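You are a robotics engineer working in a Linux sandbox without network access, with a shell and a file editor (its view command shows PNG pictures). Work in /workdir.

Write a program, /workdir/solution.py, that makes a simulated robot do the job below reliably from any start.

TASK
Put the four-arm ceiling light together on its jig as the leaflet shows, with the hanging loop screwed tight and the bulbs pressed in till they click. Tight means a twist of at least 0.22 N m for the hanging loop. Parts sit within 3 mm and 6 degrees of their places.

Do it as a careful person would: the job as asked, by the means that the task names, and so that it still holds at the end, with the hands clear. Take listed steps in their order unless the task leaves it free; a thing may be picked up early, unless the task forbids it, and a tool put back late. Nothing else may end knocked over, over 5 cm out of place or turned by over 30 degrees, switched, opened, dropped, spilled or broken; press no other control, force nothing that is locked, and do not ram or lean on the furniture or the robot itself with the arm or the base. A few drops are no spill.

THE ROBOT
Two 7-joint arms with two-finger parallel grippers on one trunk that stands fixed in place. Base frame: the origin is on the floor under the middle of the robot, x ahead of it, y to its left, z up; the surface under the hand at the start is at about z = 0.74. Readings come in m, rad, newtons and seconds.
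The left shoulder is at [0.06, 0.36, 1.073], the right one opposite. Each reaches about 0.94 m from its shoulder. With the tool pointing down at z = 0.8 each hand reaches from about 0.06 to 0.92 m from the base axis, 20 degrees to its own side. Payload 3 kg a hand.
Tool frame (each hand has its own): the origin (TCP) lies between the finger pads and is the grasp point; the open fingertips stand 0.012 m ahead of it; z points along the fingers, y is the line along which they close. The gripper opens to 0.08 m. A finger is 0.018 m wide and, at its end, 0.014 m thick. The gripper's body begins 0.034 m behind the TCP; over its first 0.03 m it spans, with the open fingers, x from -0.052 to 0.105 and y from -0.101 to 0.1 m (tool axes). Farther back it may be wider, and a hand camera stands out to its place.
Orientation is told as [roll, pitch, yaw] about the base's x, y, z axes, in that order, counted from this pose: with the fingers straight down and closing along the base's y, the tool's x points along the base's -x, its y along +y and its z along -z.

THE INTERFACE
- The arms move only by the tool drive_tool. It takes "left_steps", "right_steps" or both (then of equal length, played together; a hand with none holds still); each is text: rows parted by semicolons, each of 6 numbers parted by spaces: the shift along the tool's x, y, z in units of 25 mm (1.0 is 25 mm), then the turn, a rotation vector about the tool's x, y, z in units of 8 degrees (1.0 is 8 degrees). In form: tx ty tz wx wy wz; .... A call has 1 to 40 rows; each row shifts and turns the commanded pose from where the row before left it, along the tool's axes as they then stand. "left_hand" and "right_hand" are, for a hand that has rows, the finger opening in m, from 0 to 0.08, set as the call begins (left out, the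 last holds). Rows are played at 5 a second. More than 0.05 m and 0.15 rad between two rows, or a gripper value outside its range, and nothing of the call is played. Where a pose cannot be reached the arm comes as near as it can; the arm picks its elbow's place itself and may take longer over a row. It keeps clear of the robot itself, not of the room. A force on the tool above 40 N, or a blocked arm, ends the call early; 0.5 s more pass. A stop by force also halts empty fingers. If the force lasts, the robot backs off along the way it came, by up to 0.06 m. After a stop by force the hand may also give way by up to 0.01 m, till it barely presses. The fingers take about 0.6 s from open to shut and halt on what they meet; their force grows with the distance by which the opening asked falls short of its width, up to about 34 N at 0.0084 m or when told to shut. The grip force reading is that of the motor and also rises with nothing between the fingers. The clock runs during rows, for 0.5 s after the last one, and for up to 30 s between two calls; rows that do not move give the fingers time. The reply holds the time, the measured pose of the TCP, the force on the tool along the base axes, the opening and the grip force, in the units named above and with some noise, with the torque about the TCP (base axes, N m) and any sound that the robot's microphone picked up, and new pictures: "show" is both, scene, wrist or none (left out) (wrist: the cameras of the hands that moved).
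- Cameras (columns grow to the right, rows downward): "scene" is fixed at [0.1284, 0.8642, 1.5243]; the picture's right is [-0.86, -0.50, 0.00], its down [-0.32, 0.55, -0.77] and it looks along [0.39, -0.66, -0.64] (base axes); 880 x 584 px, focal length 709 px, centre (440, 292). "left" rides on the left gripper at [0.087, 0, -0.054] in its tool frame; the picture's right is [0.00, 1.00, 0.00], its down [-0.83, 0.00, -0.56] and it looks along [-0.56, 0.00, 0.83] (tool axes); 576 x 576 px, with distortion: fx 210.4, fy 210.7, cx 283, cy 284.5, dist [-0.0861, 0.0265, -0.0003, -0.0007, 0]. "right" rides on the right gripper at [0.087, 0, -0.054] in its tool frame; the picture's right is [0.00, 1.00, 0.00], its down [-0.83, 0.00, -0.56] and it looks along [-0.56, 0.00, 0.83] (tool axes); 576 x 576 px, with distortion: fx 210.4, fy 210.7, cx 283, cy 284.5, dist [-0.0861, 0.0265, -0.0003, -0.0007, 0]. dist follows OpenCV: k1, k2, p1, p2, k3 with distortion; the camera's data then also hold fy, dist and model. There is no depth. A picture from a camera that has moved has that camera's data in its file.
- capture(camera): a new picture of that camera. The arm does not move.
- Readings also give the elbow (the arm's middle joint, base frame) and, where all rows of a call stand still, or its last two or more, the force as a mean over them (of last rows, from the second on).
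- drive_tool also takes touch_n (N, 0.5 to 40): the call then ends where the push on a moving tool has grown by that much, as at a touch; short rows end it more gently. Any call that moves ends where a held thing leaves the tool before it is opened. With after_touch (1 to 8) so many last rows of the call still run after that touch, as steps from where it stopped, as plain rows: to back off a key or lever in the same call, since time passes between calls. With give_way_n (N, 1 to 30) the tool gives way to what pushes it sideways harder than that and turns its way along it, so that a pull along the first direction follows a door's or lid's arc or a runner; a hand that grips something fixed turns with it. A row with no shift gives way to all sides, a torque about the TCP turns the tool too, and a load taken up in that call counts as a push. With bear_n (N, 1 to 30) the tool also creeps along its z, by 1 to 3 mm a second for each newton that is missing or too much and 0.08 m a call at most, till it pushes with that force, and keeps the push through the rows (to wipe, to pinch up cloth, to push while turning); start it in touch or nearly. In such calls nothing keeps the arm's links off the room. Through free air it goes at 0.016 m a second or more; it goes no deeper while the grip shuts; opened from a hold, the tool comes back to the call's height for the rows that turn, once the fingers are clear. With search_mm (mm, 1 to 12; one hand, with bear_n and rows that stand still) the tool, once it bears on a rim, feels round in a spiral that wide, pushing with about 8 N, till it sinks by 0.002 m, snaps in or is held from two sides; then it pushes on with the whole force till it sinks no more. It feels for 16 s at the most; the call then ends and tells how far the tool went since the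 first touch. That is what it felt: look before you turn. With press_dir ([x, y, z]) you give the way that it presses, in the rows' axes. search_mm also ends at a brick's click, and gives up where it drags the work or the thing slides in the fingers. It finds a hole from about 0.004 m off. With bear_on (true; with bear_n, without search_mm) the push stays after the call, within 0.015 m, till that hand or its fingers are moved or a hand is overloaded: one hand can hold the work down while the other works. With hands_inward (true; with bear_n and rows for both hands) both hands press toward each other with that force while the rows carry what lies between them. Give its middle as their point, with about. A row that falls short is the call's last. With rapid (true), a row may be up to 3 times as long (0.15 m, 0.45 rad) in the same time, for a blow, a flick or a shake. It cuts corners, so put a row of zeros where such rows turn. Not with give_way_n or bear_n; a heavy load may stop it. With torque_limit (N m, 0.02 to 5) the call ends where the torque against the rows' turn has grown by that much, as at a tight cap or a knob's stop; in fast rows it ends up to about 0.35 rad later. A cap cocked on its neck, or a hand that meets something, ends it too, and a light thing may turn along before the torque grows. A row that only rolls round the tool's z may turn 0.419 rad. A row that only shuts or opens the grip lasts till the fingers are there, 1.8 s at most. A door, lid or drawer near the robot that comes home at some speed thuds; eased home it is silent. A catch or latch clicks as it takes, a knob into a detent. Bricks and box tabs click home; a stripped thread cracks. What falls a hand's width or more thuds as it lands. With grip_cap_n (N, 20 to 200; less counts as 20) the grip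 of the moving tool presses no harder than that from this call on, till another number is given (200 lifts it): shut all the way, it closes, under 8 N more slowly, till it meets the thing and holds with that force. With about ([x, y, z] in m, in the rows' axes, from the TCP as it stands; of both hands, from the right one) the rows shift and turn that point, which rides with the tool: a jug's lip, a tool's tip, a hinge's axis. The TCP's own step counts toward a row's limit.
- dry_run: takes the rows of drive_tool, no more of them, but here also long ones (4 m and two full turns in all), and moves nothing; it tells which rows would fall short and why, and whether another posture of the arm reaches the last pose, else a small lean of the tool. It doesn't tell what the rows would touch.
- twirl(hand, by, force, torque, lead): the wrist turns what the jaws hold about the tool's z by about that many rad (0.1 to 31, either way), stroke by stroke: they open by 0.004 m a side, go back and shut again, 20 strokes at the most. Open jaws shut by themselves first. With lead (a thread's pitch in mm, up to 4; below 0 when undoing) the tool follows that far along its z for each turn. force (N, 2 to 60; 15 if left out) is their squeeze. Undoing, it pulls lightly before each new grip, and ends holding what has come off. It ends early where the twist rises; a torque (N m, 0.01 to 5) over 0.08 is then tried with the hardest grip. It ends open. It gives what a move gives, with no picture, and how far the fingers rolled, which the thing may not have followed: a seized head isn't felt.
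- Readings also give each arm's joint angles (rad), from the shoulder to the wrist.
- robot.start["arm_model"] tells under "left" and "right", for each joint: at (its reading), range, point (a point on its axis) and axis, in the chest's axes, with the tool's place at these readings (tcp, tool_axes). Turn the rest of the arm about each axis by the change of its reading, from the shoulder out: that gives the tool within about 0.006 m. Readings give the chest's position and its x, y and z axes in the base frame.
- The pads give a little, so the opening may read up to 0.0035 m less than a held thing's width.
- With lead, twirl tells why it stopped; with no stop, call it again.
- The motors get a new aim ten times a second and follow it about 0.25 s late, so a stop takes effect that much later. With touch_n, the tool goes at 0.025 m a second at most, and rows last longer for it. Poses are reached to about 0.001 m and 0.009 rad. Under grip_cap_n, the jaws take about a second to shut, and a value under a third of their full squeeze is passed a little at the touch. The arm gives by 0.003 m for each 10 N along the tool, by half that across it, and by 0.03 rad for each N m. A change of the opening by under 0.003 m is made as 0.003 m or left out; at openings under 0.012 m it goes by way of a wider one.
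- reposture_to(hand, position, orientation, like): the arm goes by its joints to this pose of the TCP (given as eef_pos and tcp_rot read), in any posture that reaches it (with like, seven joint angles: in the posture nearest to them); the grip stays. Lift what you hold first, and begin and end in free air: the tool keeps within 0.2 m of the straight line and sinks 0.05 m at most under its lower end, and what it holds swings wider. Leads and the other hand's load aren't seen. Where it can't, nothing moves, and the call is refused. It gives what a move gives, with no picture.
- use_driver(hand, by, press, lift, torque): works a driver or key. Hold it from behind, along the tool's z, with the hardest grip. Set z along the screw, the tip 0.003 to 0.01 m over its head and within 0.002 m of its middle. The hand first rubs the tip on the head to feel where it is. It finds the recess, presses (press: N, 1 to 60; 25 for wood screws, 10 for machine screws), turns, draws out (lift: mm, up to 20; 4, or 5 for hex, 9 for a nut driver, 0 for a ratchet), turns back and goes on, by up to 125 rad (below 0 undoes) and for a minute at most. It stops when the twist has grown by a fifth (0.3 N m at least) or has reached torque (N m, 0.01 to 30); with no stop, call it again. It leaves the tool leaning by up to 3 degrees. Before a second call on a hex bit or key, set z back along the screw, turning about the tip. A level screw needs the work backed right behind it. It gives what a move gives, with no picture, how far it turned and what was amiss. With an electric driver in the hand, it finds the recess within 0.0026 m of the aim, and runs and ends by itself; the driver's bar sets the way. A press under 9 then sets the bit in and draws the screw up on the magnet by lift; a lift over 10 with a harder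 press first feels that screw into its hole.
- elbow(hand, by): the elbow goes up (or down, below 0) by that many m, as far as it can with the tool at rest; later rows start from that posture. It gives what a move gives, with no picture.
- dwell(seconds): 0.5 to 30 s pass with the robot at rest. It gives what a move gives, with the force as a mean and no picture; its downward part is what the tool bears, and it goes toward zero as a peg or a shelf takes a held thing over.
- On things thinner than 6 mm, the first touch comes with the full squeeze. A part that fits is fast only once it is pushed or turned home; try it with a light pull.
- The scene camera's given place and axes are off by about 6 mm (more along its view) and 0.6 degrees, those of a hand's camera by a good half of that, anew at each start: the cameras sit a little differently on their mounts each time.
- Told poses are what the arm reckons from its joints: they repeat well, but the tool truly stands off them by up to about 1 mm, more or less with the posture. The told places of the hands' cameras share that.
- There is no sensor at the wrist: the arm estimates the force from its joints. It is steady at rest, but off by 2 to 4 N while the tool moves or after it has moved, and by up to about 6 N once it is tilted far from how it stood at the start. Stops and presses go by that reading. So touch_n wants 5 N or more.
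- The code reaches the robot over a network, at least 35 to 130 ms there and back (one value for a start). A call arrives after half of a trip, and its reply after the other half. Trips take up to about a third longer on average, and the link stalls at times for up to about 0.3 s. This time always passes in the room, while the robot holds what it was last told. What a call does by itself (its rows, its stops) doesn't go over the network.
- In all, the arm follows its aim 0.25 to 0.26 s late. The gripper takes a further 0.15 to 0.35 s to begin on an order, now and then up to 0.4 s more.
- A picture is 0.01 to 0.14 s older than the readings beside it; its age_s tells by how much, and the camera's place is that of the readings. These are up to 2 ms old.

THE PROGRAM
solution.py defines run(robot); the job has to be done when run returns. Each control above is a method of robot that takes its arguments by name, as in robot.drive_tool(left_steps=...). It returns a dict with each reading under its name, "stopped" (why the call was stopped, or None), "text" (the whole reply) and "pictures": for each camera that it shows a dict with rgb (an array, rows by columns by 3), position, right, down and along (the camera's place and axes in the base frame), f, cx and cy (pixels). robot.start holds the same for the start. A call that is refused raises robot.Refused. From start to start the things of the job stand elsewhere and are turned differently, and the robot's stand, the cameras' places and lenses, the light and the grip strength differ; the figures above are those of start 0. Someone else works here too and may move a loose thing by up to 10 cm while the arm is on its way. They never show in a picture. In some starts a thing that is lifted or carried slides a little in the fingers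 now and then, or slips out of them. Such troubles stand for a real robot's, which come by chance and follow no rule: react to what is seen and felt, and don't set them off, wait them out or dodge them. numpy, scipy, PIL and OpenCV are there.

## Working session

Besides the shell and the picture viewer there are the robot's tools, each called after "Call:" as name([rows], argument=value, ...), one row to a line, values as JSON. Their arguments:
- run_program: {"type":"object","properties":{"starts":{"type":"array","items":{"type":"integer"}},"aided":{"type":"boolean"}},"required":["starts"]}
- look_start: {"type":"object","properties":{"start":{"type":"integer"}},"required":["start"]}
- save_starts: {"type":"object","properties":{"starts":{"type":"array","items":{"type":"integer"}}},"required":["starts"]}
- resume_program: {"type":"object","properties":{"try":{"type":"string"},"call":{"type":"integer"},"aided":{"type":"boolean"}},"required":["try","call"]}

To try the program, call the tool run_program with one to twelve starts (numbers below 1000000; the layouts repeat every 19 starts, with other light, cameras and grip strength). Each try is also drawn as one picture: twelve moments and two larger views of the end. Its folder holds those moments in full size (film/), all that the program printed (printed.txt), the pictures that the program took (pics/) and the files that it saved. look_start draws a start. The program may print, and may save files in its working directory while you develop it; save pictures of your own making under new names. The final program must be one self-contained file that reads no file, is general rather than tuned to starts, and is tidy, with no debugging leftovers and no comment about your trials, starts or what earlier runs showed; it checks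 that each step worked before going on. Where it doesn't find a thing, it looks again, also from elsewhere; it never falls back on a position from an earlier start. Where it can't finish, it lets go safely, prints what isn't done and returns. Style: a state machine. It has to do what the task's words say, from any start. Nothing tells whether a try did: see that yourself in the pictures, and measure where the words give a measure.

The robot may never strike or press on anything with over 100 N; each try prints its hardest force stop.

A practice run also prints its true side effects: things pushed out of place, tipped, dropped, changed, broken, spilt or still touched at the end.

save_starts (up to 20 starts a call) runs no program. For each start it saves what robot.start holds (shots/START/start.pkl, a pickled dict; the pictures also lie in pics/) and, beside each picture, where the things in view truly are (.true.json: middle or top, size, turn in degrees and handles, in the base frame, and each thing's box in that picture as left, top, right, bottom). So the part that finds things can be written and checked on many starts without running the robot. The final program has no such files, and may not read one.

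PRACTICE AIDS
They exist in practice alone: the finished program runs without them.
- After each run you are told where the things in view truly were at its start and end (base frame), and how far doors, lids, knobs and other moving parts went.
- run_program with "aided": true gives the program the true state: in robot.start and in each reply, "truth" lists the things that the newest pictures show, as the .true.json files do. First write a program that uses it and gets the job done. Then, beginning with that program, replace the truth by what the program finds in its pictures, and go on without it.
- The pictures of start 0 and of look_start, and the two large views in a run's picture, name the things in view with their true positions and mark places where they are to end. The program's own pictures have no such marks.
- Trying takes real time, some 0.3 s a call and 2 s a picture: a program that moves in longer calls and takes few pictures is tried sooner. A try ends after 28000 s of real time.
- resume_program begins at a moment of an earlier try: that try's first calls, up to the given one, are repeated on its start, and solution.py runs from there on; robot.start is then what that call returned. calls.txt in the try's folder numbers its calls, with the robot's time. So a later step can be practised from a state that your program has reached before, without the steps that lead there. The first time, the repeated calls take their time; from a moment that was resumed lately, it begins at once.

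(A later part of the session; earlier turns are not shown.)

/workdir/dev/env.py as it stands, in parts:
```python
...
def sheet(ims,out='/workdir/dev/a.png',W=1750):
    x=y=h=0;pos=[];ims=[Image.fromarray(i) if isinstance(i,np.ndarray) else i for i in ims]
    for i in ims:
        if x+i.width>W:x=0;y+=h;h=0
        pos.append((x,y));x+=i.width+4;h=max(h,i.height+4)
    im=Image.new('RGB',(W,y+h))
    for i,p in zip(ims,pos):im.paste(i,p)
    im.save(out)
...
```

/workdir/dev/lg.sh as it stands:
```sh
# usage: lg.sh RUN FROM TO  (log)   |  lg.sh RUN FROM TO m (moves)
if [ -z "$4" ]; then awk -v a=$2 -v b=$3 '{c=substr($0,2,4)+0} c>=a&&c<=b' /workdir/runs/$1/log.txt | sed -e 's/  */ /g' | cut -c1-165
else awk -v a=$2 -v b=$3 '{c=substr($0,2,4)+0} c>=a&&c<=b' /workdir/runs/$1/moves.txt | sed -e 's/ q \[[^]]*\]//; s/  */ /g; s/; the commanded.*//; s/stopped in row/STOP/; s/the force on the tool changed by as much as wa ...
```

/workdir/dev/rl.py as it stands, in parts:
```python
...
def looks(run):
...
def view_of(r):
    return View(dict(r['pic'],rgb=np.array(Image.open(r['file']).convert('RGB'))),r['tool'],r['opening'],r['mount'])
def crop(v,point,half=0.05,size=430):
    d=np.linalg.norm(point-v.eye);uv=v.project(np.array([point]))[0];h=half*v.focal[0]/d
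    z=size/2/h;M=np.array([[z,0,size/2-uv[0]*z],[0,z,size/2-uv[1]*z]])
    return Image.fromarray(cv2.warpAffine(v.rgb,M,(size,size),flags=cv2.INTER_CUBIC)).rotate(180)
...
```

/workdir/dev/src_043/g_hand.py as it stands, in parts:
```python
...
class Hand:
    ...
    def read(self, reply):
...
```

```bash
cd /workdir && sh dev/lg.sh 046_start120 104 118; echo; sh dev/lg.sh 046_start120 108 118 m | cut -c1-260; echo; sh dev/lg.sh 046_start120 128 145; cat dev/rl.py; cat dev/v8.py
```

```text
[ 104 365] CARRY
[ 106 375] INSERT
[ 107 376] settle [ 0.8 0.1 -0.8] [0.1 0.3 0.3]
[ 107 376] hold True sup 0.71 moved [-0.8 1.1 -1.2] [ 0.3 -0.4 -1.3] ERR [ 0.4 -1.5 1.2] tilt 0.5/0 dyaw 0.6
[ 107 376] seat sup 0.67 moved [ 0.7 -2.7 0. ] [0. 0. 0.] [570. 97.1 775. ]
[ 108 379] lower gap 0.1 xy [0.1 0.2] F [-1. -0.8 0.9] 
[ 109 380] settle [ 0.1 0.2 -0.1] [-0.1 0.1 0.1]
[ 109 380] hold True sup 0.74 moved [ 0.3 -0.2 -0.5] [ 0.3 -0. 0.1] ERR [ 0.9 -1.7 0.8] tilt 0.3/0 dyaw 0.2
[ 109 380] seat sup 0.66 moved [ 0.7 -2.6 0.1] [0. 0. 0.1] [570.1 97.1 775.1]
[ 110 383] lower gap 0.0 xy [-0.5 -0.3] F [-0.7 -0.7 -0.3] 
[ 110 383] PRINT injected miss (-4, 0)
[ 112 385] lower gap 13.9 xy [-2. -3.9] F [-2.5 -2.6 -1.4] stop
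[ 113 387] lower gap 7.0 xy [-2.9 -5.9] F [-2.1 -1. -1. ] stop
[ 114 388] settle [-2.8 -5.9 0. ] [ 0. -0.4 -0.3]
[ 114 388] hold True sup 0.51 moved [-0.7 -0.5 -0.5] [ 0.9 -0.5 -1.4] ERR [-2.1 -7.6 -9.3] tilt 0.2/14 dyaw -0.5
[ 114 388] level True
[ 114 388] RELEASE
[ 117 392] settle [-0.1 0.3 0.1] [ 0.1 -0.3 -0.2]
[ 117 392] seat sup 0.64 moved [ 0.6 -2.5 0. ] [ 0. 0. -0.] [569.8 97.3 775. ]
[ 117 392] support ARM [601.8 128. 812.6] 0.57 ERR [ -0.3 -4. -11.4] tilt 1.5/14 dyaw -1.3
[ 117 392] CHOOSE
[ 117 392] MOVE left ARM [661.6 358. 777.5] cost 0.5 along 66 aside 0 skew 0 pitch 0 open 31 yaw -165 -> SEAT [731.8 99.9 775. ] cpu 0.6
[ 117 392] APPROACH

[ 108 379.1] l 7 {'touch_n': 7} -> [569.4 98.1 871.8] [ 0. 20. -117.3] F [-1. -0.8 0.9] T [-0.04, -0.19, 0.1] w 16.3 
[ 109 380.1] l 2 {'show': 'wrist'} -> [569.4 98.1 871.6] [ 0. 20. -117.3] F [-1. -0.9 1. ] T [-0.01, -0.18, 0.1] w 16.3 
[ 110 382.6] l 5 {'touch_n': 7} -> [568.7 97.6 868.2] [ 0.2 20.4 -117.2] F [-0.7 -0.7 -0.3] T [-0.04, -0.17, 0.18] w 16.3 
[ 111 383.4] l 1 {} -> [571.6 99.8 867.9] [ 0.2 20.4 -117.2] F [-1.2 -2. -0.6] T [0.1, -0.29, 0.12] w 16.3 
[ 112 385.3] l 12 {'touch_n': 7} -> [570. 96.8 850.1] [ 0.6 20.5 -117.7] F [-2.5 -2.6 -1.4] T [0.12, -0.23, 0.07] w 16.3 ["STOP 7 (left hand): touch
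[ 113 387.2] l 8 {'touch_n': 10} -> [569.1 94.8 843.2] [ 0.7 20.5 -117.5] F [-2.1 -1. -1. ] T [0.14, -0.13, 0.23] w 16.3 ["STOP 7 (left hand): touch
[ 114 388.2] l 2 {'show': 'wrist'} -> [569.2 94.8 843.2] [ 0.7 20.4 -117.5] F [-2.5 -1.2 -1.1] T [0.14, -0.14, 0.24] w 16.3 
[ 115 389.6] l 1 {'left_hand': 0.0313} -> [570. 95.7 843.6] [ 0.7 20.4 -117.5] F [-1.1 -1. -0.7] T [0.25, -0.18, 0.23] w 31.2 
[ 116 390.9] l 4 {} -> [569.1 95.2 888.5] [ 0.7 20.4 -117.5] F [-0.8 -1.6 -1.9] T [0.27, -0.18, 0.16] w 31.2 
[ 117 391.9] l 2 {'show': 'wrist'} -> [569.1 95.1 888.3] [ 0.7 20.5 -117.5] F [-1.1 -1.8 -1.9] T [0.29, -0.21, 0.16] w 31.2 
[ 118 401.6] l 37 {'left_hand': 0.0309} -> [620. 367.6 876.1] [ -0.1 0.3 -165.2] F [-0.2 0.6 -0.5] T [-0.1, -0.08, 0.02] w 31.2 

[ 128 433] settle [0.2 0.4 0.1] [ 0.4 -0.3 0.1]
[ 128 433] hold True sup 0.72 moved [ 0.2 0.3 -0.1] [ 0.4 -0.2 0.1] ERR [0.3 0.9 0.5] tilt 0.4/0 dyaw -0.0
[ 128 433] seat sup 0.62 moved [ 0.6 0.3 -0.1] [ 0. 0. -0.1] [732.3 100.1 774.9]
[ 129 436] lower gap 0.0 xy [ 0.1 -0. ] F [-1.1 0.2 1. ] 
[ 129 436] PRINT injected miss (0, 3)
[ 131 439] lower gap 6.2 xy [ 1. -1.5] F [ 2.9 -2.7 -1. ] stop
[ 132 440] settle [ 1. -1.3 0.3] [-0.3 -0.2 -0.1]
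[ 132 440] hold True sup 0.50 moved [13.3 0.3 4.3] [ 0. 13.8 3.8] ERR [ 3.6 0.8 -6.6] tilt 13.5/15 dyaw -0.7
[ 132 440] level False
[ 134 442] settle [-1. 0.5 0.2] [-0.3 -0.2 0. ]
[ 134 442] hold True sup 0.61 moved [ 0.4 -0.9 -2.1] [ 0.4 1.9 -1.5] ERR [ 3.7 -0.1 -2.9] tilt 15.3/14 dyaw 0.6
[ 134 442] seat sup 0.62 moved [ 0.4 -0.1 -0. ] [ 0. 0. -0.1] [732.2 99.7 775. ]
[ 136 446] lower gap -0.2 xy [0.3 0.8] F [ 0.4 0.2 -1. ] 
[ 137 447] settle [ 0.3 0.8 -0.4] [ 0.1 0.3 -0. ]
[ 137 447] hold True sup 0.64 moved [ 2.2 0.5 -2.4] [-0.5 1.2 -0.6] ERR [ 2.2 -0.2 0.8] tilt 1.5/1 dyaw 1.7
[ 137 447] seat sup 0.63 moved [ 0.2 -0.1 0. ] [ 0. 0. -0.1] [731.8 99.6 775. ]
[ 138 449] lower gap -0.2 xy [-0.6 0. ] F [ 0. -0.6 -1.1] 
[ 139 450] settle [-0.5 0.1 -0.1] [ 0.1 0.2 -0.2]
[ 139 450] hold True sup 0.69 moved [ 0.1 0.2 -0.6] [-0. -0.7 0.3] ERR [0.9 0.5 0.8] tilt 0.6/3 dyaw 1.4
[ 139 450] seat sup 0.61 moved [ 0.3 0.1 -0.1] [ 0. 0. -0.1] [732. 99.9 774.9]
[ 140 452] lower gap -0.2 xy [-0.1 0.1] F [-0.5 -0.2 0.4] 
[ 141 455] lower gap 3.8 xy [ 0.5 -1.2] F [ 0.7 -0.3 2.3] stop
[ 142 456] settle [ 0.5 -1.2 0. ] [ 0.2 0.2 -0. ]
[ 142 456] hold True sup 0.80 moved [ 1.4 -0.6 -1.6] [0.6 0.5 0.2] ERR [0.3 0.2 0.8] tilt 0.9/0 dyaw 0.5
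[ 142 456] level True
[ 142 456] RELEASE
[ 145 460] settle [0. 0.1 0.5] [ 0.1 0.1 -0. ]
[ 145 460] seat sup 0.66 moved [ 0.2 0.1 -0.1] [ 0. 0. -0.1] [731.8 99.8 774.9]
[ 145 460] support ARM [700.2 130.5 813.2] 0.8 ERR [0.3 0.5 1.2] tilt 0.0/0 dyaw 0.7
[ 145 460] CHOOSE
[ 145 460] MOVE left ARM [538.5 623.4 777.5] cost 0.5 along 66 aside 0 skew 0 pitch 0 open 31 yaw -90 -> SEAT [731.7 262.6 775. ] cpu 0.4
[ 145 460] APPROACH
exec(open('/workdir/dev/env.py').read())
def looks(run):
    out={};d=glob.glob(f'/workdir/runs/{run}')[0];f=open(d+'/looks.pkl','rb')
    while True:
        try:r=pickle.load(f)
        except EOFError:break
        r['dir']=d;out[r['call']]=r
    pics=[p for p in sorted(glob.glob(d+'/pics/*.png'),key=lambda p:int(os.path.basename(p).split('_')[0])) if 'scene' not in p]
    pos=np.array([json.load(open(p[:-3]+'json'))['position'] for p in pics]);k=0
    for r in out.values():
        while k<len(pics) and np.abs(pos[k]-r['pic']['position']).max()>1e-6:k+=1
        r['file']=pics[k] if k<len(pics) else None;k+=1
    return out
def view_of(r):
    return View(dict(r['pic'],rgb=np.array(Image.open(r['file']).convert('RGB'))),r['tool'],r['opening'],r['mount'])
def crop(v,point,half=0.05,size=430):
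    d=np.linalg.norm(point-v.eye);uv=v.project(np.array([point]))[0];h=half*v.focal[0]/d
    z=size/2/h;M=np.array([[z,0,size/2-uv[0]*z],[0,z,size/2-uv[1]*z]])
    return Image.fromarray(cv2.warpAffine(v.rgb,M,(size,size),flags=cv2.INTER_CUBIC)).rotate(180)
def devmod():
    g=globals()
    exec(compile(open('/workdir/src/z_run.py').read(),'z_run','exec'),g)
    src=open('/workdir/dev/hooks.py').read()
    exec(src[:src.index('class Spy')].replace("open('log.txt','a')","sys.stdout"),g)
def ck(run,call):
    fs=glob.glob(f'/workdir/runs/{run}/ck/*.ck');f=max((f for f in fs if int(os.path.basename(f).split('_')[0])<=call),key=lambda f:int(os.path.basename(f).split('_')[0]))
    return load(open(f,'rb').read(),None)
devmod()
_h=open('/workdir/dev/hooks.py').read();exec(_h[_h.index('def describe'):_h.index('def dev_step')])
exec(open('/workdir/dev/rl.py').read())
ims=[]
L=looks('044_start111');p=np.array([.6,.03,.80])
for c in (129,131,137,239):
    v=view_of(L[c]);ims.append(crop(v,p,0.09,500))
sheet(ims,W=1020)
```

```bash
cd /workdir && grep -n -E "PRINT|level|MOVE|SEARCH|SURVEY|support ARM|SET_DOWN|RELEASE|missing|NOTE|!" runs/046_start121/log.txt | cut -c1-170 | head -90
```

```text
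1:[   0      0] SURVEY
18:[  42    169]   missing {} cal 2 cpu 28.1
41:[  42    169]   MOVE right DISH [645.3  58.1 747.1] cost 4.8 along 0 aside -26 skew 0 pitch 12 open 19 yaw -255 -> ASIDE [380. 280. 740.] cpu 1.4
48:[  50    217] SEARCH
52:[  56    238]     support ARM [497.6  56.3 777.5] 0.58 ERR [-1.4  1.3  0.5] tilt 0.0/0 dyaw -0.3
53:[  56    238]     support ARM [663.3 169.4 777.5] 0.71 ERR [-0.6  1.4  0.5] tilt 0.0/0 dyaw 0.4
55:[  56    238] NOTE found DISH [671.  108.  747.1] 0.65 ERR [-1.  1.  0.] tilt 0.0/0
56:[  56    238]   missing {} cal 2 cpu 1.8
58:[  56    238]   MOVE right TUBE [540.2 -57.3 760.6] cost 1.6 along 34 aside 0 skew 0 pitch 20 open 38 yaw -210 -> ASIDE [ 480. -200.  740.] cpu 1.5
66:[  64    268] SET_DOWN
73:[  70    277]   MOVE right ARM [485.2 243.  777.5] cost 0.4 along 66 aside 0 skew 0 pitch 0 open 31 yaw 90 -> SEAT [ 731.2 -100.   775. ] cpu 2.0
76:[  73    293]     support ARM [483.9 243.5 777.5] 0.69 ERR [-1.   1.6  0.5] tilt 0.0/0 dyaw -0.8
90:[  83    321] PRINT injected miss (-2.5, 0)
95:[  87    327]     level False
111:[  98    344]     level True
112:[  98    344] RELEASE
115:[ 101    347]     support ARM [699.6 -68.4 812.5] 0.74 ERR [-0.4  1.6  0.5] tilt 0.2/0 dyaw 0.4
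117:[ 101    347]   MOVE right ARM [497.6  56.3 777.5] cost 0.5 along 66 aside 0 skew 0 pitch 0 open 31 yaw -30 -> SEAT [568.6  62.6 775. ] cpu 0.7
120:[ 103    355]     support ARM [498.4  57.3 777.5] 0.71 ERR [-0.5  2.3  0.5] tilt 0.0/0 dyaw -0.2
134:[ 112    376] PRINT injected miss (-4, 0)
145:[ 120    389] PRINT injected miss (-4, 0)
154:[ 125    395] SET_DOWN
159:[ 131    405]     support ARM [602.5  27.2 777.5] 0.25 ERR [-58.6 -33.8  -4.5] tilt 0.0/77 dyaw 5.5
160:[ 131    405] SEARCH
164:[ 137    431]     support ARM [699.4 -69.7 812.5] 0.59 ERR [-0.6  0.2  0.5] tilt 0.2/0 dyaw 0.2
165:[ 137    431]     support ARM [602.5  27.2 777.5] 0.18 ERR [-58.6 -33.8  -4.5] tilt 0.0/77 dyaw 5.5
166:[ 137    431]     support ARM [663.5 169.4 777.5] 0.76 ERR [-0.5  1.4  0.5] tilt 0.0/0 dyaw 0.3
168:[ 137    431] NOTE tumbled ARM 3 (array([660.7,  62.6, 781.6]), np.float64(0.61), 'ERR [-0.3  1.6 -0.5] tilt 76.6/77 dyaw -0.4') cpu 10
169:[ 137    431]   missing {} cal 2 cpu 12.3
171:[ 137    431]   MOVE right ARM [663.5 169.4 777.5] cost 1.2 along 66 aside 0 skew 0 pitch 20 open 31 yaw -180 -> ASIDE [420.  176.2 740. ] cpu 2.4
174:[ 140    458]     support ARM [663.9 167.6 777.5] 0.68 ERR [-0.1 -0.4  0.5] tilt 0.0/0 dyaw 0.6
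180:[ 145    475] SET_DOWN
185:[ 151    484]     support ARM [419.5 220.  777.5] 0.75 ERR [-1.5 -0.   0.5] tilt 0.0/0 dyaw -0.0
187:[ 151    484]   MOVE right ARM [419.5 220.  777.5] cost 0.4 along 66 aside 0 skew 0 pitch 0 open 31 yaw -30 -> SEAT [568.6  62.6 775. ] cpu 2.0
190:[ 153    494]     support ARM [420.3 221.3 777.5] 0.77 ERR [-0.7  1.2  0.5] tilt 0.0/0 dyaw -0.1
204:[ 163    520] PRINT injected miss (-4, 0)
211:[ 170    541] SET_DOWN
216:[ 176    551]     support ARM [419.8 223.5 777.5] 0.8 ERR [-0.2  1.5  0.5] tilt 0.0/0 dyaw -0.3
217:[ 176    551] SEARCH
221:[ 183    578]     support ARM [699.7 -69.5 812.5] 0.72 ERR [-0.2  0.5  0.5] tilt 0.2/0 dyaw 0.5
222:[ 183    578]     support ARM [418.8 224.  777.5] 0.71 ERR [-1.2  2.   0.5] tilt 0.0/0 dyaw -0.3
225:[ 183    578]     support ARM [660.6  62.3 781.7] 0.59 ERR [-0.5  1.3 -0.3] tilt 77.2/77 dyaw -0.2
226:[ 183    578]   missing {} cal 2 cpu 1.3
228:[ 183    578]   MOVE right ARM [418.8 224.  777.5] cost 0.4 along 66 aside 0 skew 0 pitch 0 open 31 yaw -135 -> SEAT [568.6  62.6 775. ] cpu 0.6
231:[ 185    589]     support ARM [420.1 222.6 777.5] 0.72 ERR [0.1 0.5 0.5] tilt 0.0/0 dyaw -0.3
248:[ 196    615]     level True
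249:[ 196    615] RELEASE
252:[ 199    619]     support ARM [598.9  31.3 812.7] 0.71 ERR [-1.1  1.4  0.7] tilt 0.1/0 dyaw -0.1
254:[ 199    619]   MOVE left ARM [880.  335.9 777.5] cost 2.0 along 66 aside 0 skew 0 pitch -35 open 31 yaw -45 -> SEAT [ 568.6 -100.1  775. ] cpu 0.5
257:[ 205    658]     support ARM [880.6 336.  777.5] 0.68 ERR [1.6 0.9 0.5] tilt 0.0/0 dyaw -0.6
271:[ 215    686] PRINT injected miss (0, 3)
276:[ 219    692]     level False
281:[ 223    707] SET_DOWN
286:[ 229    716]     support ARM [880.8 336.6 777.5] 0.7 ERR [1.9 0.6 0.5] tilt 0.0/0 dyaw -0.9
287:[ 229    716] SEARCH
291:[ 236    743]     support ARM [701.  -69.8 812.5] 0.64 ERR [1.1 0.2 0.5] tilt 0.2/0 dyaw 0.3
292:[ 236    743]     support ARM [600.1  31.5 812.7] 0.62 ERR [0.  1.5 0.7] tilt 0.1/0 dyaw -0.1
298:[ 236    743]     support ARM [661.6  62.  782.1] 0.61 ERR [0.5 1.  0.1] tilt 76.1/77 dyaw -0.3
299:[ 236    743]   missing {} cal 2 cpu 2.2
301:[ 236    743]   MOVE left ARM [880.8 336.6 777.5] cost 2.9 along 66 aside 0 skew 0 pitch -20 open 31 yaw 0 -> SEAT [ 568.6 -100.1  775. ] cpu 0.3
304:[ 239    762]     support ARM [880.2 336.6 777.5] 0.58 ERR [1.2 0.6 0.5] tilt 0.0/0 dyaw -0.3
321:[ 252    802]     level True
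322:[ 252    802] RELEASE
325:[ 255    805]     support ARM [601.3 -69.7 813.2] 0.75 ERR [1.2 0.3 1.2] tilt 0.6/0 dyaw 0.4
327:[ 255    805]   MOVE left ARM [661.6  62.  782.1] cost 3.8 along 62 aside 0 skew 25 pitch -20 open 38 yaw -100 -> ASIDE [641.9 222.1 740. ] cpu 0.8
330:[ 257    813]     support ARM [662.   62.2 782.1] 0.63 ERR [1.  1.2 0.1] tilt 76.9/77 dyaw -0.3
336:[ 263    834] SET_DOWN
341:[ 269    843]     support ARM [620.1 259.6 777.5] 0.2 ERR [-17.9 -41.5  27.5] tilt 0.0/90 dyaw 9.8
342:[ 269    843] SEARCH
348:[ 276    871]     support ARM [620.1 259.6 777.5] 0.15 ERR [-17.9 -41.5  27.5] tilt 0.0/90 dyaw 9.8
349:[ 276    871] NOTE found ARM [638.2 301.5 749.4] 0.61 ERR [ 0.2  0.5 -0.6] tilt 90.9/90 dyaw -0.0
350:[ 276    871]   missing {} cal 2 cpu 1.9
352:[ 276    871]   MOVE left ARM [638.2 301.5 749.4] cost 1.0 along 62 aside 0 skew 0 pitch 45 open 31 yaw 20 -> ASIDE [582.1 281.9 740. ] cpu 0.7
355:[ 279    887]     support ARM [637.6 301.9 749.7] 0.58 ERR [-0.4  0.9 -0.3] tilt 93.0/90 dyaw 0.6
360:[ 284    899]    ! ['stopped in row 14 (left hand): the held thing left the tool; the commanded pose is now the measured one']
362:[ 285    900] PRINT The arm slipped out of the fingers.
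363:[ 286    902] SEARCH
369:[ 293    928] NOTE found ARM [678.7 302.7 749.8] 0.63 ERR [ 0.7  0.7 -0.2] tilt 89.3/90 dyaw -0.2
370:[ 293    928]   missing {} cal 2 cpu 1.7
```

```bash
cd /workdir && cat src/e_fit.py
```

```text
# ------------------------------------------------- measuring by the outline

def shifts(*vectors):
    """Ways in which a pose may be off: one row (shift, turn about the origin) for each."""
    return [np.r_[v, 0, 0, 0] for v in vectors]


def turns(pivot, *vectors):
    return [np.r_[np.cross(pivot, v), v] for v in vectors]


def moved(matrix, twist):
    pivot = matrix[:3, 3]
    return shifted(turned_about(matrix, twist[3:], pivot), twist[:3] + np.cross(twist[3:], pivot))


class Outline:
    """The lines of a shape in some views, and the edges that the pictures have near them.

    For a carried shape the pose is told in the tool frame."""

    STEP = 0.25     # pixels between the samples across a line

    def __init__(self, shape, place, views, others=(), carried=False):
        self.sights = []
        for view in views:
            carrier = view.tool if carried else np.eye(4)
            frame = carrier @ place
            away = np.linalg.norm(apply(frame, shape.middle) - view.eye)
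            points, tangents = shape.outline(apply(inverse(frame), view.eye), np.clip(away / 110, MM, 3 * MM))
            points, tangents = apply(frame, points), tangents @ frame[:3, :3].T
            seen = view.shows(view.project(points))
            for other, other_place in others:
                back = inverse(other_place)
                seen[seen] = ~other.hides(apply(back, points[seen]), apply(back, view.eye), 0.3 * MM)
            if seen.any():
                points, uv = points[seen], view.project(points[seen])
                along = unit(view.project(points + tangents[seen] * 1e-4) - uv)
                across = along[:, ::-1] * [1, -1]
                gain = np.stack([((view.project(points + axis * 1e-5) - uv) * across).sum(1) / 1e-5
                                 for axis in carrier[:3, :3].T], 1)
                lever = np.c_[gain, np.cross(apply(inverse(carrier), points), gain)]
                self.sights.append((view, uv, along, across, lever))
        self.levers = np.vstack([np.zeros((0, 6))] + [sight[-1] for sight in self.sights])

    def edges(self, reach):
        """For each sample, the strength (0 to 1) of the edges at each offset, and their exact offsets."""
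        ticks = np.arange(-round(reach / self.STEP) - 3, round(reach / self.STEP) + 4) * self.STEP
        strengths, offsets = [], []
        for view, uv, along, across, _ in self.sights:
            spots = uv[:, None] + ticks[:, None] * across[:, None]
            before, middle, after = (sample(view.rgb, spots + k * along[:, None], cv2.INTER_CUBIC).astype(np.float32)
                                     for k in (-0.9, 0, 0.9))
            colour = (before + middle + after) / 3
            rise = np.linalg.norm(colour[:, 4:] - colour[:, :-4], axis=-1)
            slant = np.linalg.norm(after - before, axis=-1)[:, 3:-3] / 1.8
            faint = 4 + 0.07 * colour.mean(-1)[:, 3:-3]
            low, top, high = rise[:, :-2], rise[:, 1:-1], rise[:, 2:]
            peak = (top >= low) & (top > high) & view.shows(spots[:, 3:-3])
            strengths.append(peak * top ** 2 / (top ** 2 + faint ** 2 + 2 * slant ** 2))
            offsets.append(ticks[3:-3] + self.STEP * peak * 0.5 * (low - high) / np.minimum(low + high - 2 * top, -1e-6))
        return np.vstack(strengths), np.vstack(offsets)

    def best_match(self, ways):
        """The amounts of the given ways of moving that bring most lines onto edges."""
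        slopes = self.levers @ ways.T
        reach = float(np.clip(2.2 * np.percentile(np.linalg.norm(slopes, axis=1), 90), 2, 24))
        strength, _ = self.edges(reach)
        rows, middle = np.arange(len(slopes)), strength.shape[1] // 2
        chance = np.random.default_rng(0)
        tries, scatter = np.zeros((1, len(ways))), 1.1
        for width in (max(reach / 6, 1.0), max(reach / 12, 0.8), 0.7, 0.6):
            wide = cv2.GaussianBlur(strength.astype(np.float32), (0, 1), width / self.STEP) * width / self.STEP * 2.5
            wide = np.pad(np.minimum(wide, 1), ((0, 0), (1, 1)))
            tries = np.repeat(tries, 600 // len(tries), 0)
            tries = tries + scatter * chance.standard_normal(tries.shape)
            columns = np.clip(np.rint(tries @ slopes.T / self.STEP) + middle + 1, 0, wide.shape[1] - 1).astype(int)
            scores = wide[rows, columns].mean(1) - 0.006 * (tries ** 2).sum(1)
            tries, scatter = tries[np.argsort(-scores)[:12]], scatter * 0.35
        return tries[0]

    def nearest_edges(self, reach):
        strength, offset = self.edges(reach)
        chosen = np.arange(len(offset)), (strength * np.exp(-0.5 * (offset / (0.6 * reach)) ** 2)).argmax(1)
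        return strength[chosen], offset[chosen]

    def support(self):
        """The share of the lines that lie on an edge."""
        if len(self.levers) < 12:
            return 0.0
        strength, offset = self.nearest_edges(1.5)
        return float(np.mean(strength * np.exp(-0.5 * (offset / 0.7) ** 2)))


def measure(shape, place, views, ways, others=(), carried=False):
    """Fits a pose to the pictures.  Returns it with the share of the outline that agrees."""
    ways, gone = np.array(ways), np.zeros(len(ways))
    for reach in (None, 2.5, 1.5, 1.5):
        outline = Outline(shape, place, views, others, carried)
        if len(outline.levers) < 12:
            return place, 0.0
        if reach is None:
            step = outline.best_match(ways)
        else:
            slopes, step = outline.levers @ ways.T, np.zeros(len(ways))
            strength, offset = outline.nearest_edges(reach)
            for _ in range(6):
                weight = strength / (1 + ((offset - slopes @ step) / (0.3 * reach)) ** 2)
                step = np.linalg.solve(slopes.T @ (slopes * weight[:, None]) + 1.5 * np.eye(len(ways)),
                                       slopes.T @ (weight * offset) - 1.5 * gone)
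        place, gone = moved(place, step @ ways), gone + step
    return place, Outline(shape, place, views, others, carried).support()
```

```bash
cd /workdir && cat > dev/v10.py <<'E'
exec(open('/workdir/dev/rl.py').read())
ims=[]
L=looks('046_start120');p=np.array([.6,.13,.81])
for c in (109,114,117):
    v=view_of(L[c]);ims.append(crop(v,p,0.09,500))
p=np.array([.7,.13,.81])
for c in (132,142,145):
    v=view_of(L[c]);ims.append(crop(v,p,0.09,500))
sheet(ims,W=1520)
E
python dev/v10.py; sh dev/lg.sh 046_start121 106 132; sh dev/lg.sh 046_start121 160 172;  sh dev/lg.sh 046_start121 214 224
```

```text
[ 106 362] grip w 16.8
[ 107 364] CARRY
[ 108 369] INSERT
[ 109 370] settle [-0.9 0.2 1.4] [-0. -0.1 -0.4]
[ 109 370] hold True sup 0.72 moved [-0.8 1.7 -0.6] [-0.7 -0.1 -0.8] ERR [-1.2 1.1 -0. ] tilt 0.7/0 dyaw 0.4
[ 109 370] seat sup 0.63 moved [-0.9 0. -0.3] [ 0. 0. -0.] [567.7 62.6 774.7]
[ 110 373] lower gap -0.6 xy [ 0.3 -0.4] F [-0.8 -0.6 -0.3] 
[ 111 374] settle [ 0.3 -0.4 -0.4] [ 0.1 0.3 -0. ]
[ 111 374] hold True sup 0.74 moved [-0.1 -0.2 0.1] [0.4 0.2 0.3] ERR [-1.4 1.4 0.8] tilt 0.2/0 dyaw -0.3
[ 111 374] seat sup 0.64 moved [-0.9 0. -0.2] [ 0. 0. -0.] [567.7 62.7 774.8]
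[ 112 376] lower gap -0.5 xy [ 0. -0.] F [-1.2 0.5 -0.3] 
[ 112 376] PRINT injected miss (-4, 0)
[ 114 379] lower gap 17.3 xy [0.1 1.3] F [-2.6 1.1 1.2] stop
[ 115 381] lower gap 10.9 xy [-1.4 4. ] F [-1.7 0.6 2.5] stop
[ 117 383] settle [-1.2 3.8 -0.4] [-0.2 -0.4 0.1]
[ 117 383] hold True sup 0.74 moved [ 8.5 -0.4 -2.4] [-0.9 7.3 -6. ] ERR [-1.1 0.4 -0.2] tilt 17.4/18 dyaw 0.2
[ 117 383] seat sup 0.61 moved [-1. -0.2 -0.3] [ 0. 0. -0.1] [567.7 62.5 774.7]
[ 118 386] lower gap 0.2 xy [-0.4 -0. ] F [-1.6 0. -1.6] 
[ 119 387] settle [-0.4 -0.2 0.2] [-0.2 -0.2 0.2]
[ 119 387] hold True sup 0.76 moved [-0.3 0.1 -0. ] [-0.1 0. 0. ] ERR [-1.6 1.6 0.7] tilt 0.2/0 dyaw 0.1
[ 119 387] seat sup 0.61 moved [-0.9 0.3 -0. ] [ 0. 0. -0.2] [568. 63.1 775. ]
[ 120 389] lower gap -0.4 xy [ 0.3 -0.1] F [-0.8 -0.2 -0.6] 
[ 120 389] PRINT injected miss (-4, 0)
[ 122 391] lower gap 19.5 xy [0.4 0.4] F [-2.1 0.9 1.3] stop
[ 123 393] lower gap 14.3 xy [-1. 2.6] F [-4.4 3.6 5.5] stop
[ 125 395] settle [-0.2 0.5 -2.1] [ 0.1 -0.2 0.1]
[ 125 395] hold True sup 0.50 moved [ 6.5 0.2 -4.3] [-3.3 7.1 -5.9] ERR [-3.5 -1. 1.1] tilt 16.9/17 dyaw -3.3
[ 125 395] seat sup 0.63 moved [-0.7 0.4 -0.4] [ 0. 0. -0.2] [568.1 63.1 774.6]
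[ 125 395] CARRY
[ 125 395] ROUTE FAILED right [534.8 77.1 834.8] 
[ 125 395] ROUTE FAILED right [534.8 77.1 834.8] 
[ 125 395] SET_DOWN
[ 126 397] settle [ 0. -0.1 0. ] [ 0.1 -0.1 0.1]
[ 126 397] hold True sup 0.63 moved [-0.2 0.1 0.2] [-1.7 -0.1 -2.1] ERR [-2.2 0.6 0.2] tilt 16.7/17 dyaw -0.8
[ 128 400] lower gap 52.0 xy [0.1 0.3] F [-0.9 -0.6 -1.5] stop
[ 131 405] settle [-0.3 -0.3 -0. ] [-0.3 -0. -0.2]
[ 131 405] support ARM [602.5 27.2 777.5] 0.25 ERR [-58.6 -33.8 -4.5] tilt 0.0/77 dyaw 5.5
[ 131 405] SEARCH
[ 160 514] settle [0.5 0.2 1.5] [-0.4 0.2 -0.1]
[ 160 514] hold True sup 0.76 moved [-0.2 -0. -0.2] [0.2 0.5 0.1] ERR [0.2 0.3 0.4] tilt 0.2/0 dyaw -0.2
[ 160 514] seat sup 0.60 moved [ 0.3 -0.8 -0.3] [0. 0. 0.] [568.8 61.8 774.7]
[ 161 516] lower gap -0.1 xy [0.3 0.1] F [-1.2 0.4 -0.3] 
[ 162 518] settle [ 0.3 0.1 -0.1] [ 0.1 -0.2 0.3]
[ 162 518] hold True sup 0.74 moved [-0.2 -0. -0.2] [-0. 0.1 0. ] ERR [0.1 0.1 0.5] tilt 0.3/0 dyaw 0.3
[ 162 518] seat sup 0.60 moved [ 0.3 -0.8 -0.4] [0. 0. 0.] [568.9 61.8 774.6]
[ 163 520] lower gap -0.6 xy [-0. -0.3] F [-1.4 -0.4 0.8] 
[ 163 520] PRINT injected miss (-4, 0)
[ 165 522] lower gap 18.3 xy [-0.7 0.8] F [-0.8 -0.7 0.8] stop
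[ 166 524] lower gap 12.8 xy [-2.2 3.1] F [-2.8 0.6 2.3] stop
[ 168 526] settle [-2.9 2.9 -1.2] [-0.5 -0.7 0.6]
[ 168 526] hold True sup 0.42 moved [-3.1 0.3 0.2] [ 0.4 -3.2 1.8] ERR [-0.2 1.6 -1.5] tilt 16.3/18 dyaw 3.1
[ 168 526] seat sup 0.58 moved [ 0.4 -0.9 -0.1] [0. 0. 0.] [568.9 61.7 774.9]
[ 168 526] CARRY
[ 170 541] SET_DOWN
[ 171 542] settle [-0.2 -0.9 -1.6] [-0.5 -0.4 0.5]
[ 171 542] hold True sup 0.66 moved [ 1.9 0.7 -0.4] [0.9 1.7 3.1] ERR [-0.2 -0. -0.2] tilt 1.1/2 dyaw 2.2
[ 214 684] settle [-0.1 -0.4 0. ] [-0.1 0. 0.3]
[ 214 684] hold True sup 0.70 moved [ 0.1 0.3 -0.1] [-0.1 0.1 0. ] ERR [ 0.5 -0.7 0.3] tilt 0.2/1 dyaw -0.5
[ 214 684] seat sup 0.47 moved [ 0.8 -1.1 -0.2] [0. 0. 0.1] [ 569.5 -101.3 774.8]
[ 215 686] lower gap 0.3 xy [ 0.1 -0.2] F [ 0.6 -2.2 -1.7] 
[ 215 686] PRINT injected miss (0, 3)
[ 217 688] lower gap 23.2 xy [-0.3 -0.9] F [-0.4 -0.9 -1.5] stop
[ 218 690] lower gap 4.6 xy [-1.8 -1.9] F [-0.9 -2.1 0.7] stop
[ 219 692] settle [-2.1 -1.5 0.1] [-0. 0.1 -0.1]
[ 219 692] hold True sup 0.61 moved [ 3.1 -0.5 -3.3] [-0.7 4.2 -1. ] ERR [ 0.2 -0.7 0.1] tilt 14.1/14 dyaw -0.4
[ 219 692] level False
[ 221 694] settle [ 1.8 1.1 -0.4] [-0. 0.1 0.2]
[ 221 694] hold True sup 0.69 moved [-1.9 -0.3 2.1] [ 0.9 -2.9 0.7] ERR [ 0.1 -0.1 -0.1] tilt 11.1/11 dyaw 0.4
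[ 221 694] seat sup 0.49 moved [ 1. -0.8 -0.2] [0. 0. 0.] [ 569.6 -100.9 774.8]
[ 221 694] CARRY
[ 223 707] SET_DOWN
[ 224 708] settle [ 0.7 -0.6 1.2] [-0. 0.1 -0.1]
[ 224 708] hold True sup 0.67 moved [-0.1 0.6 0.6] [ 0.2 -0. 0.2] ERR [1.2 0.7 0.3] tilt 0.0/0 dyaw -0.0
```

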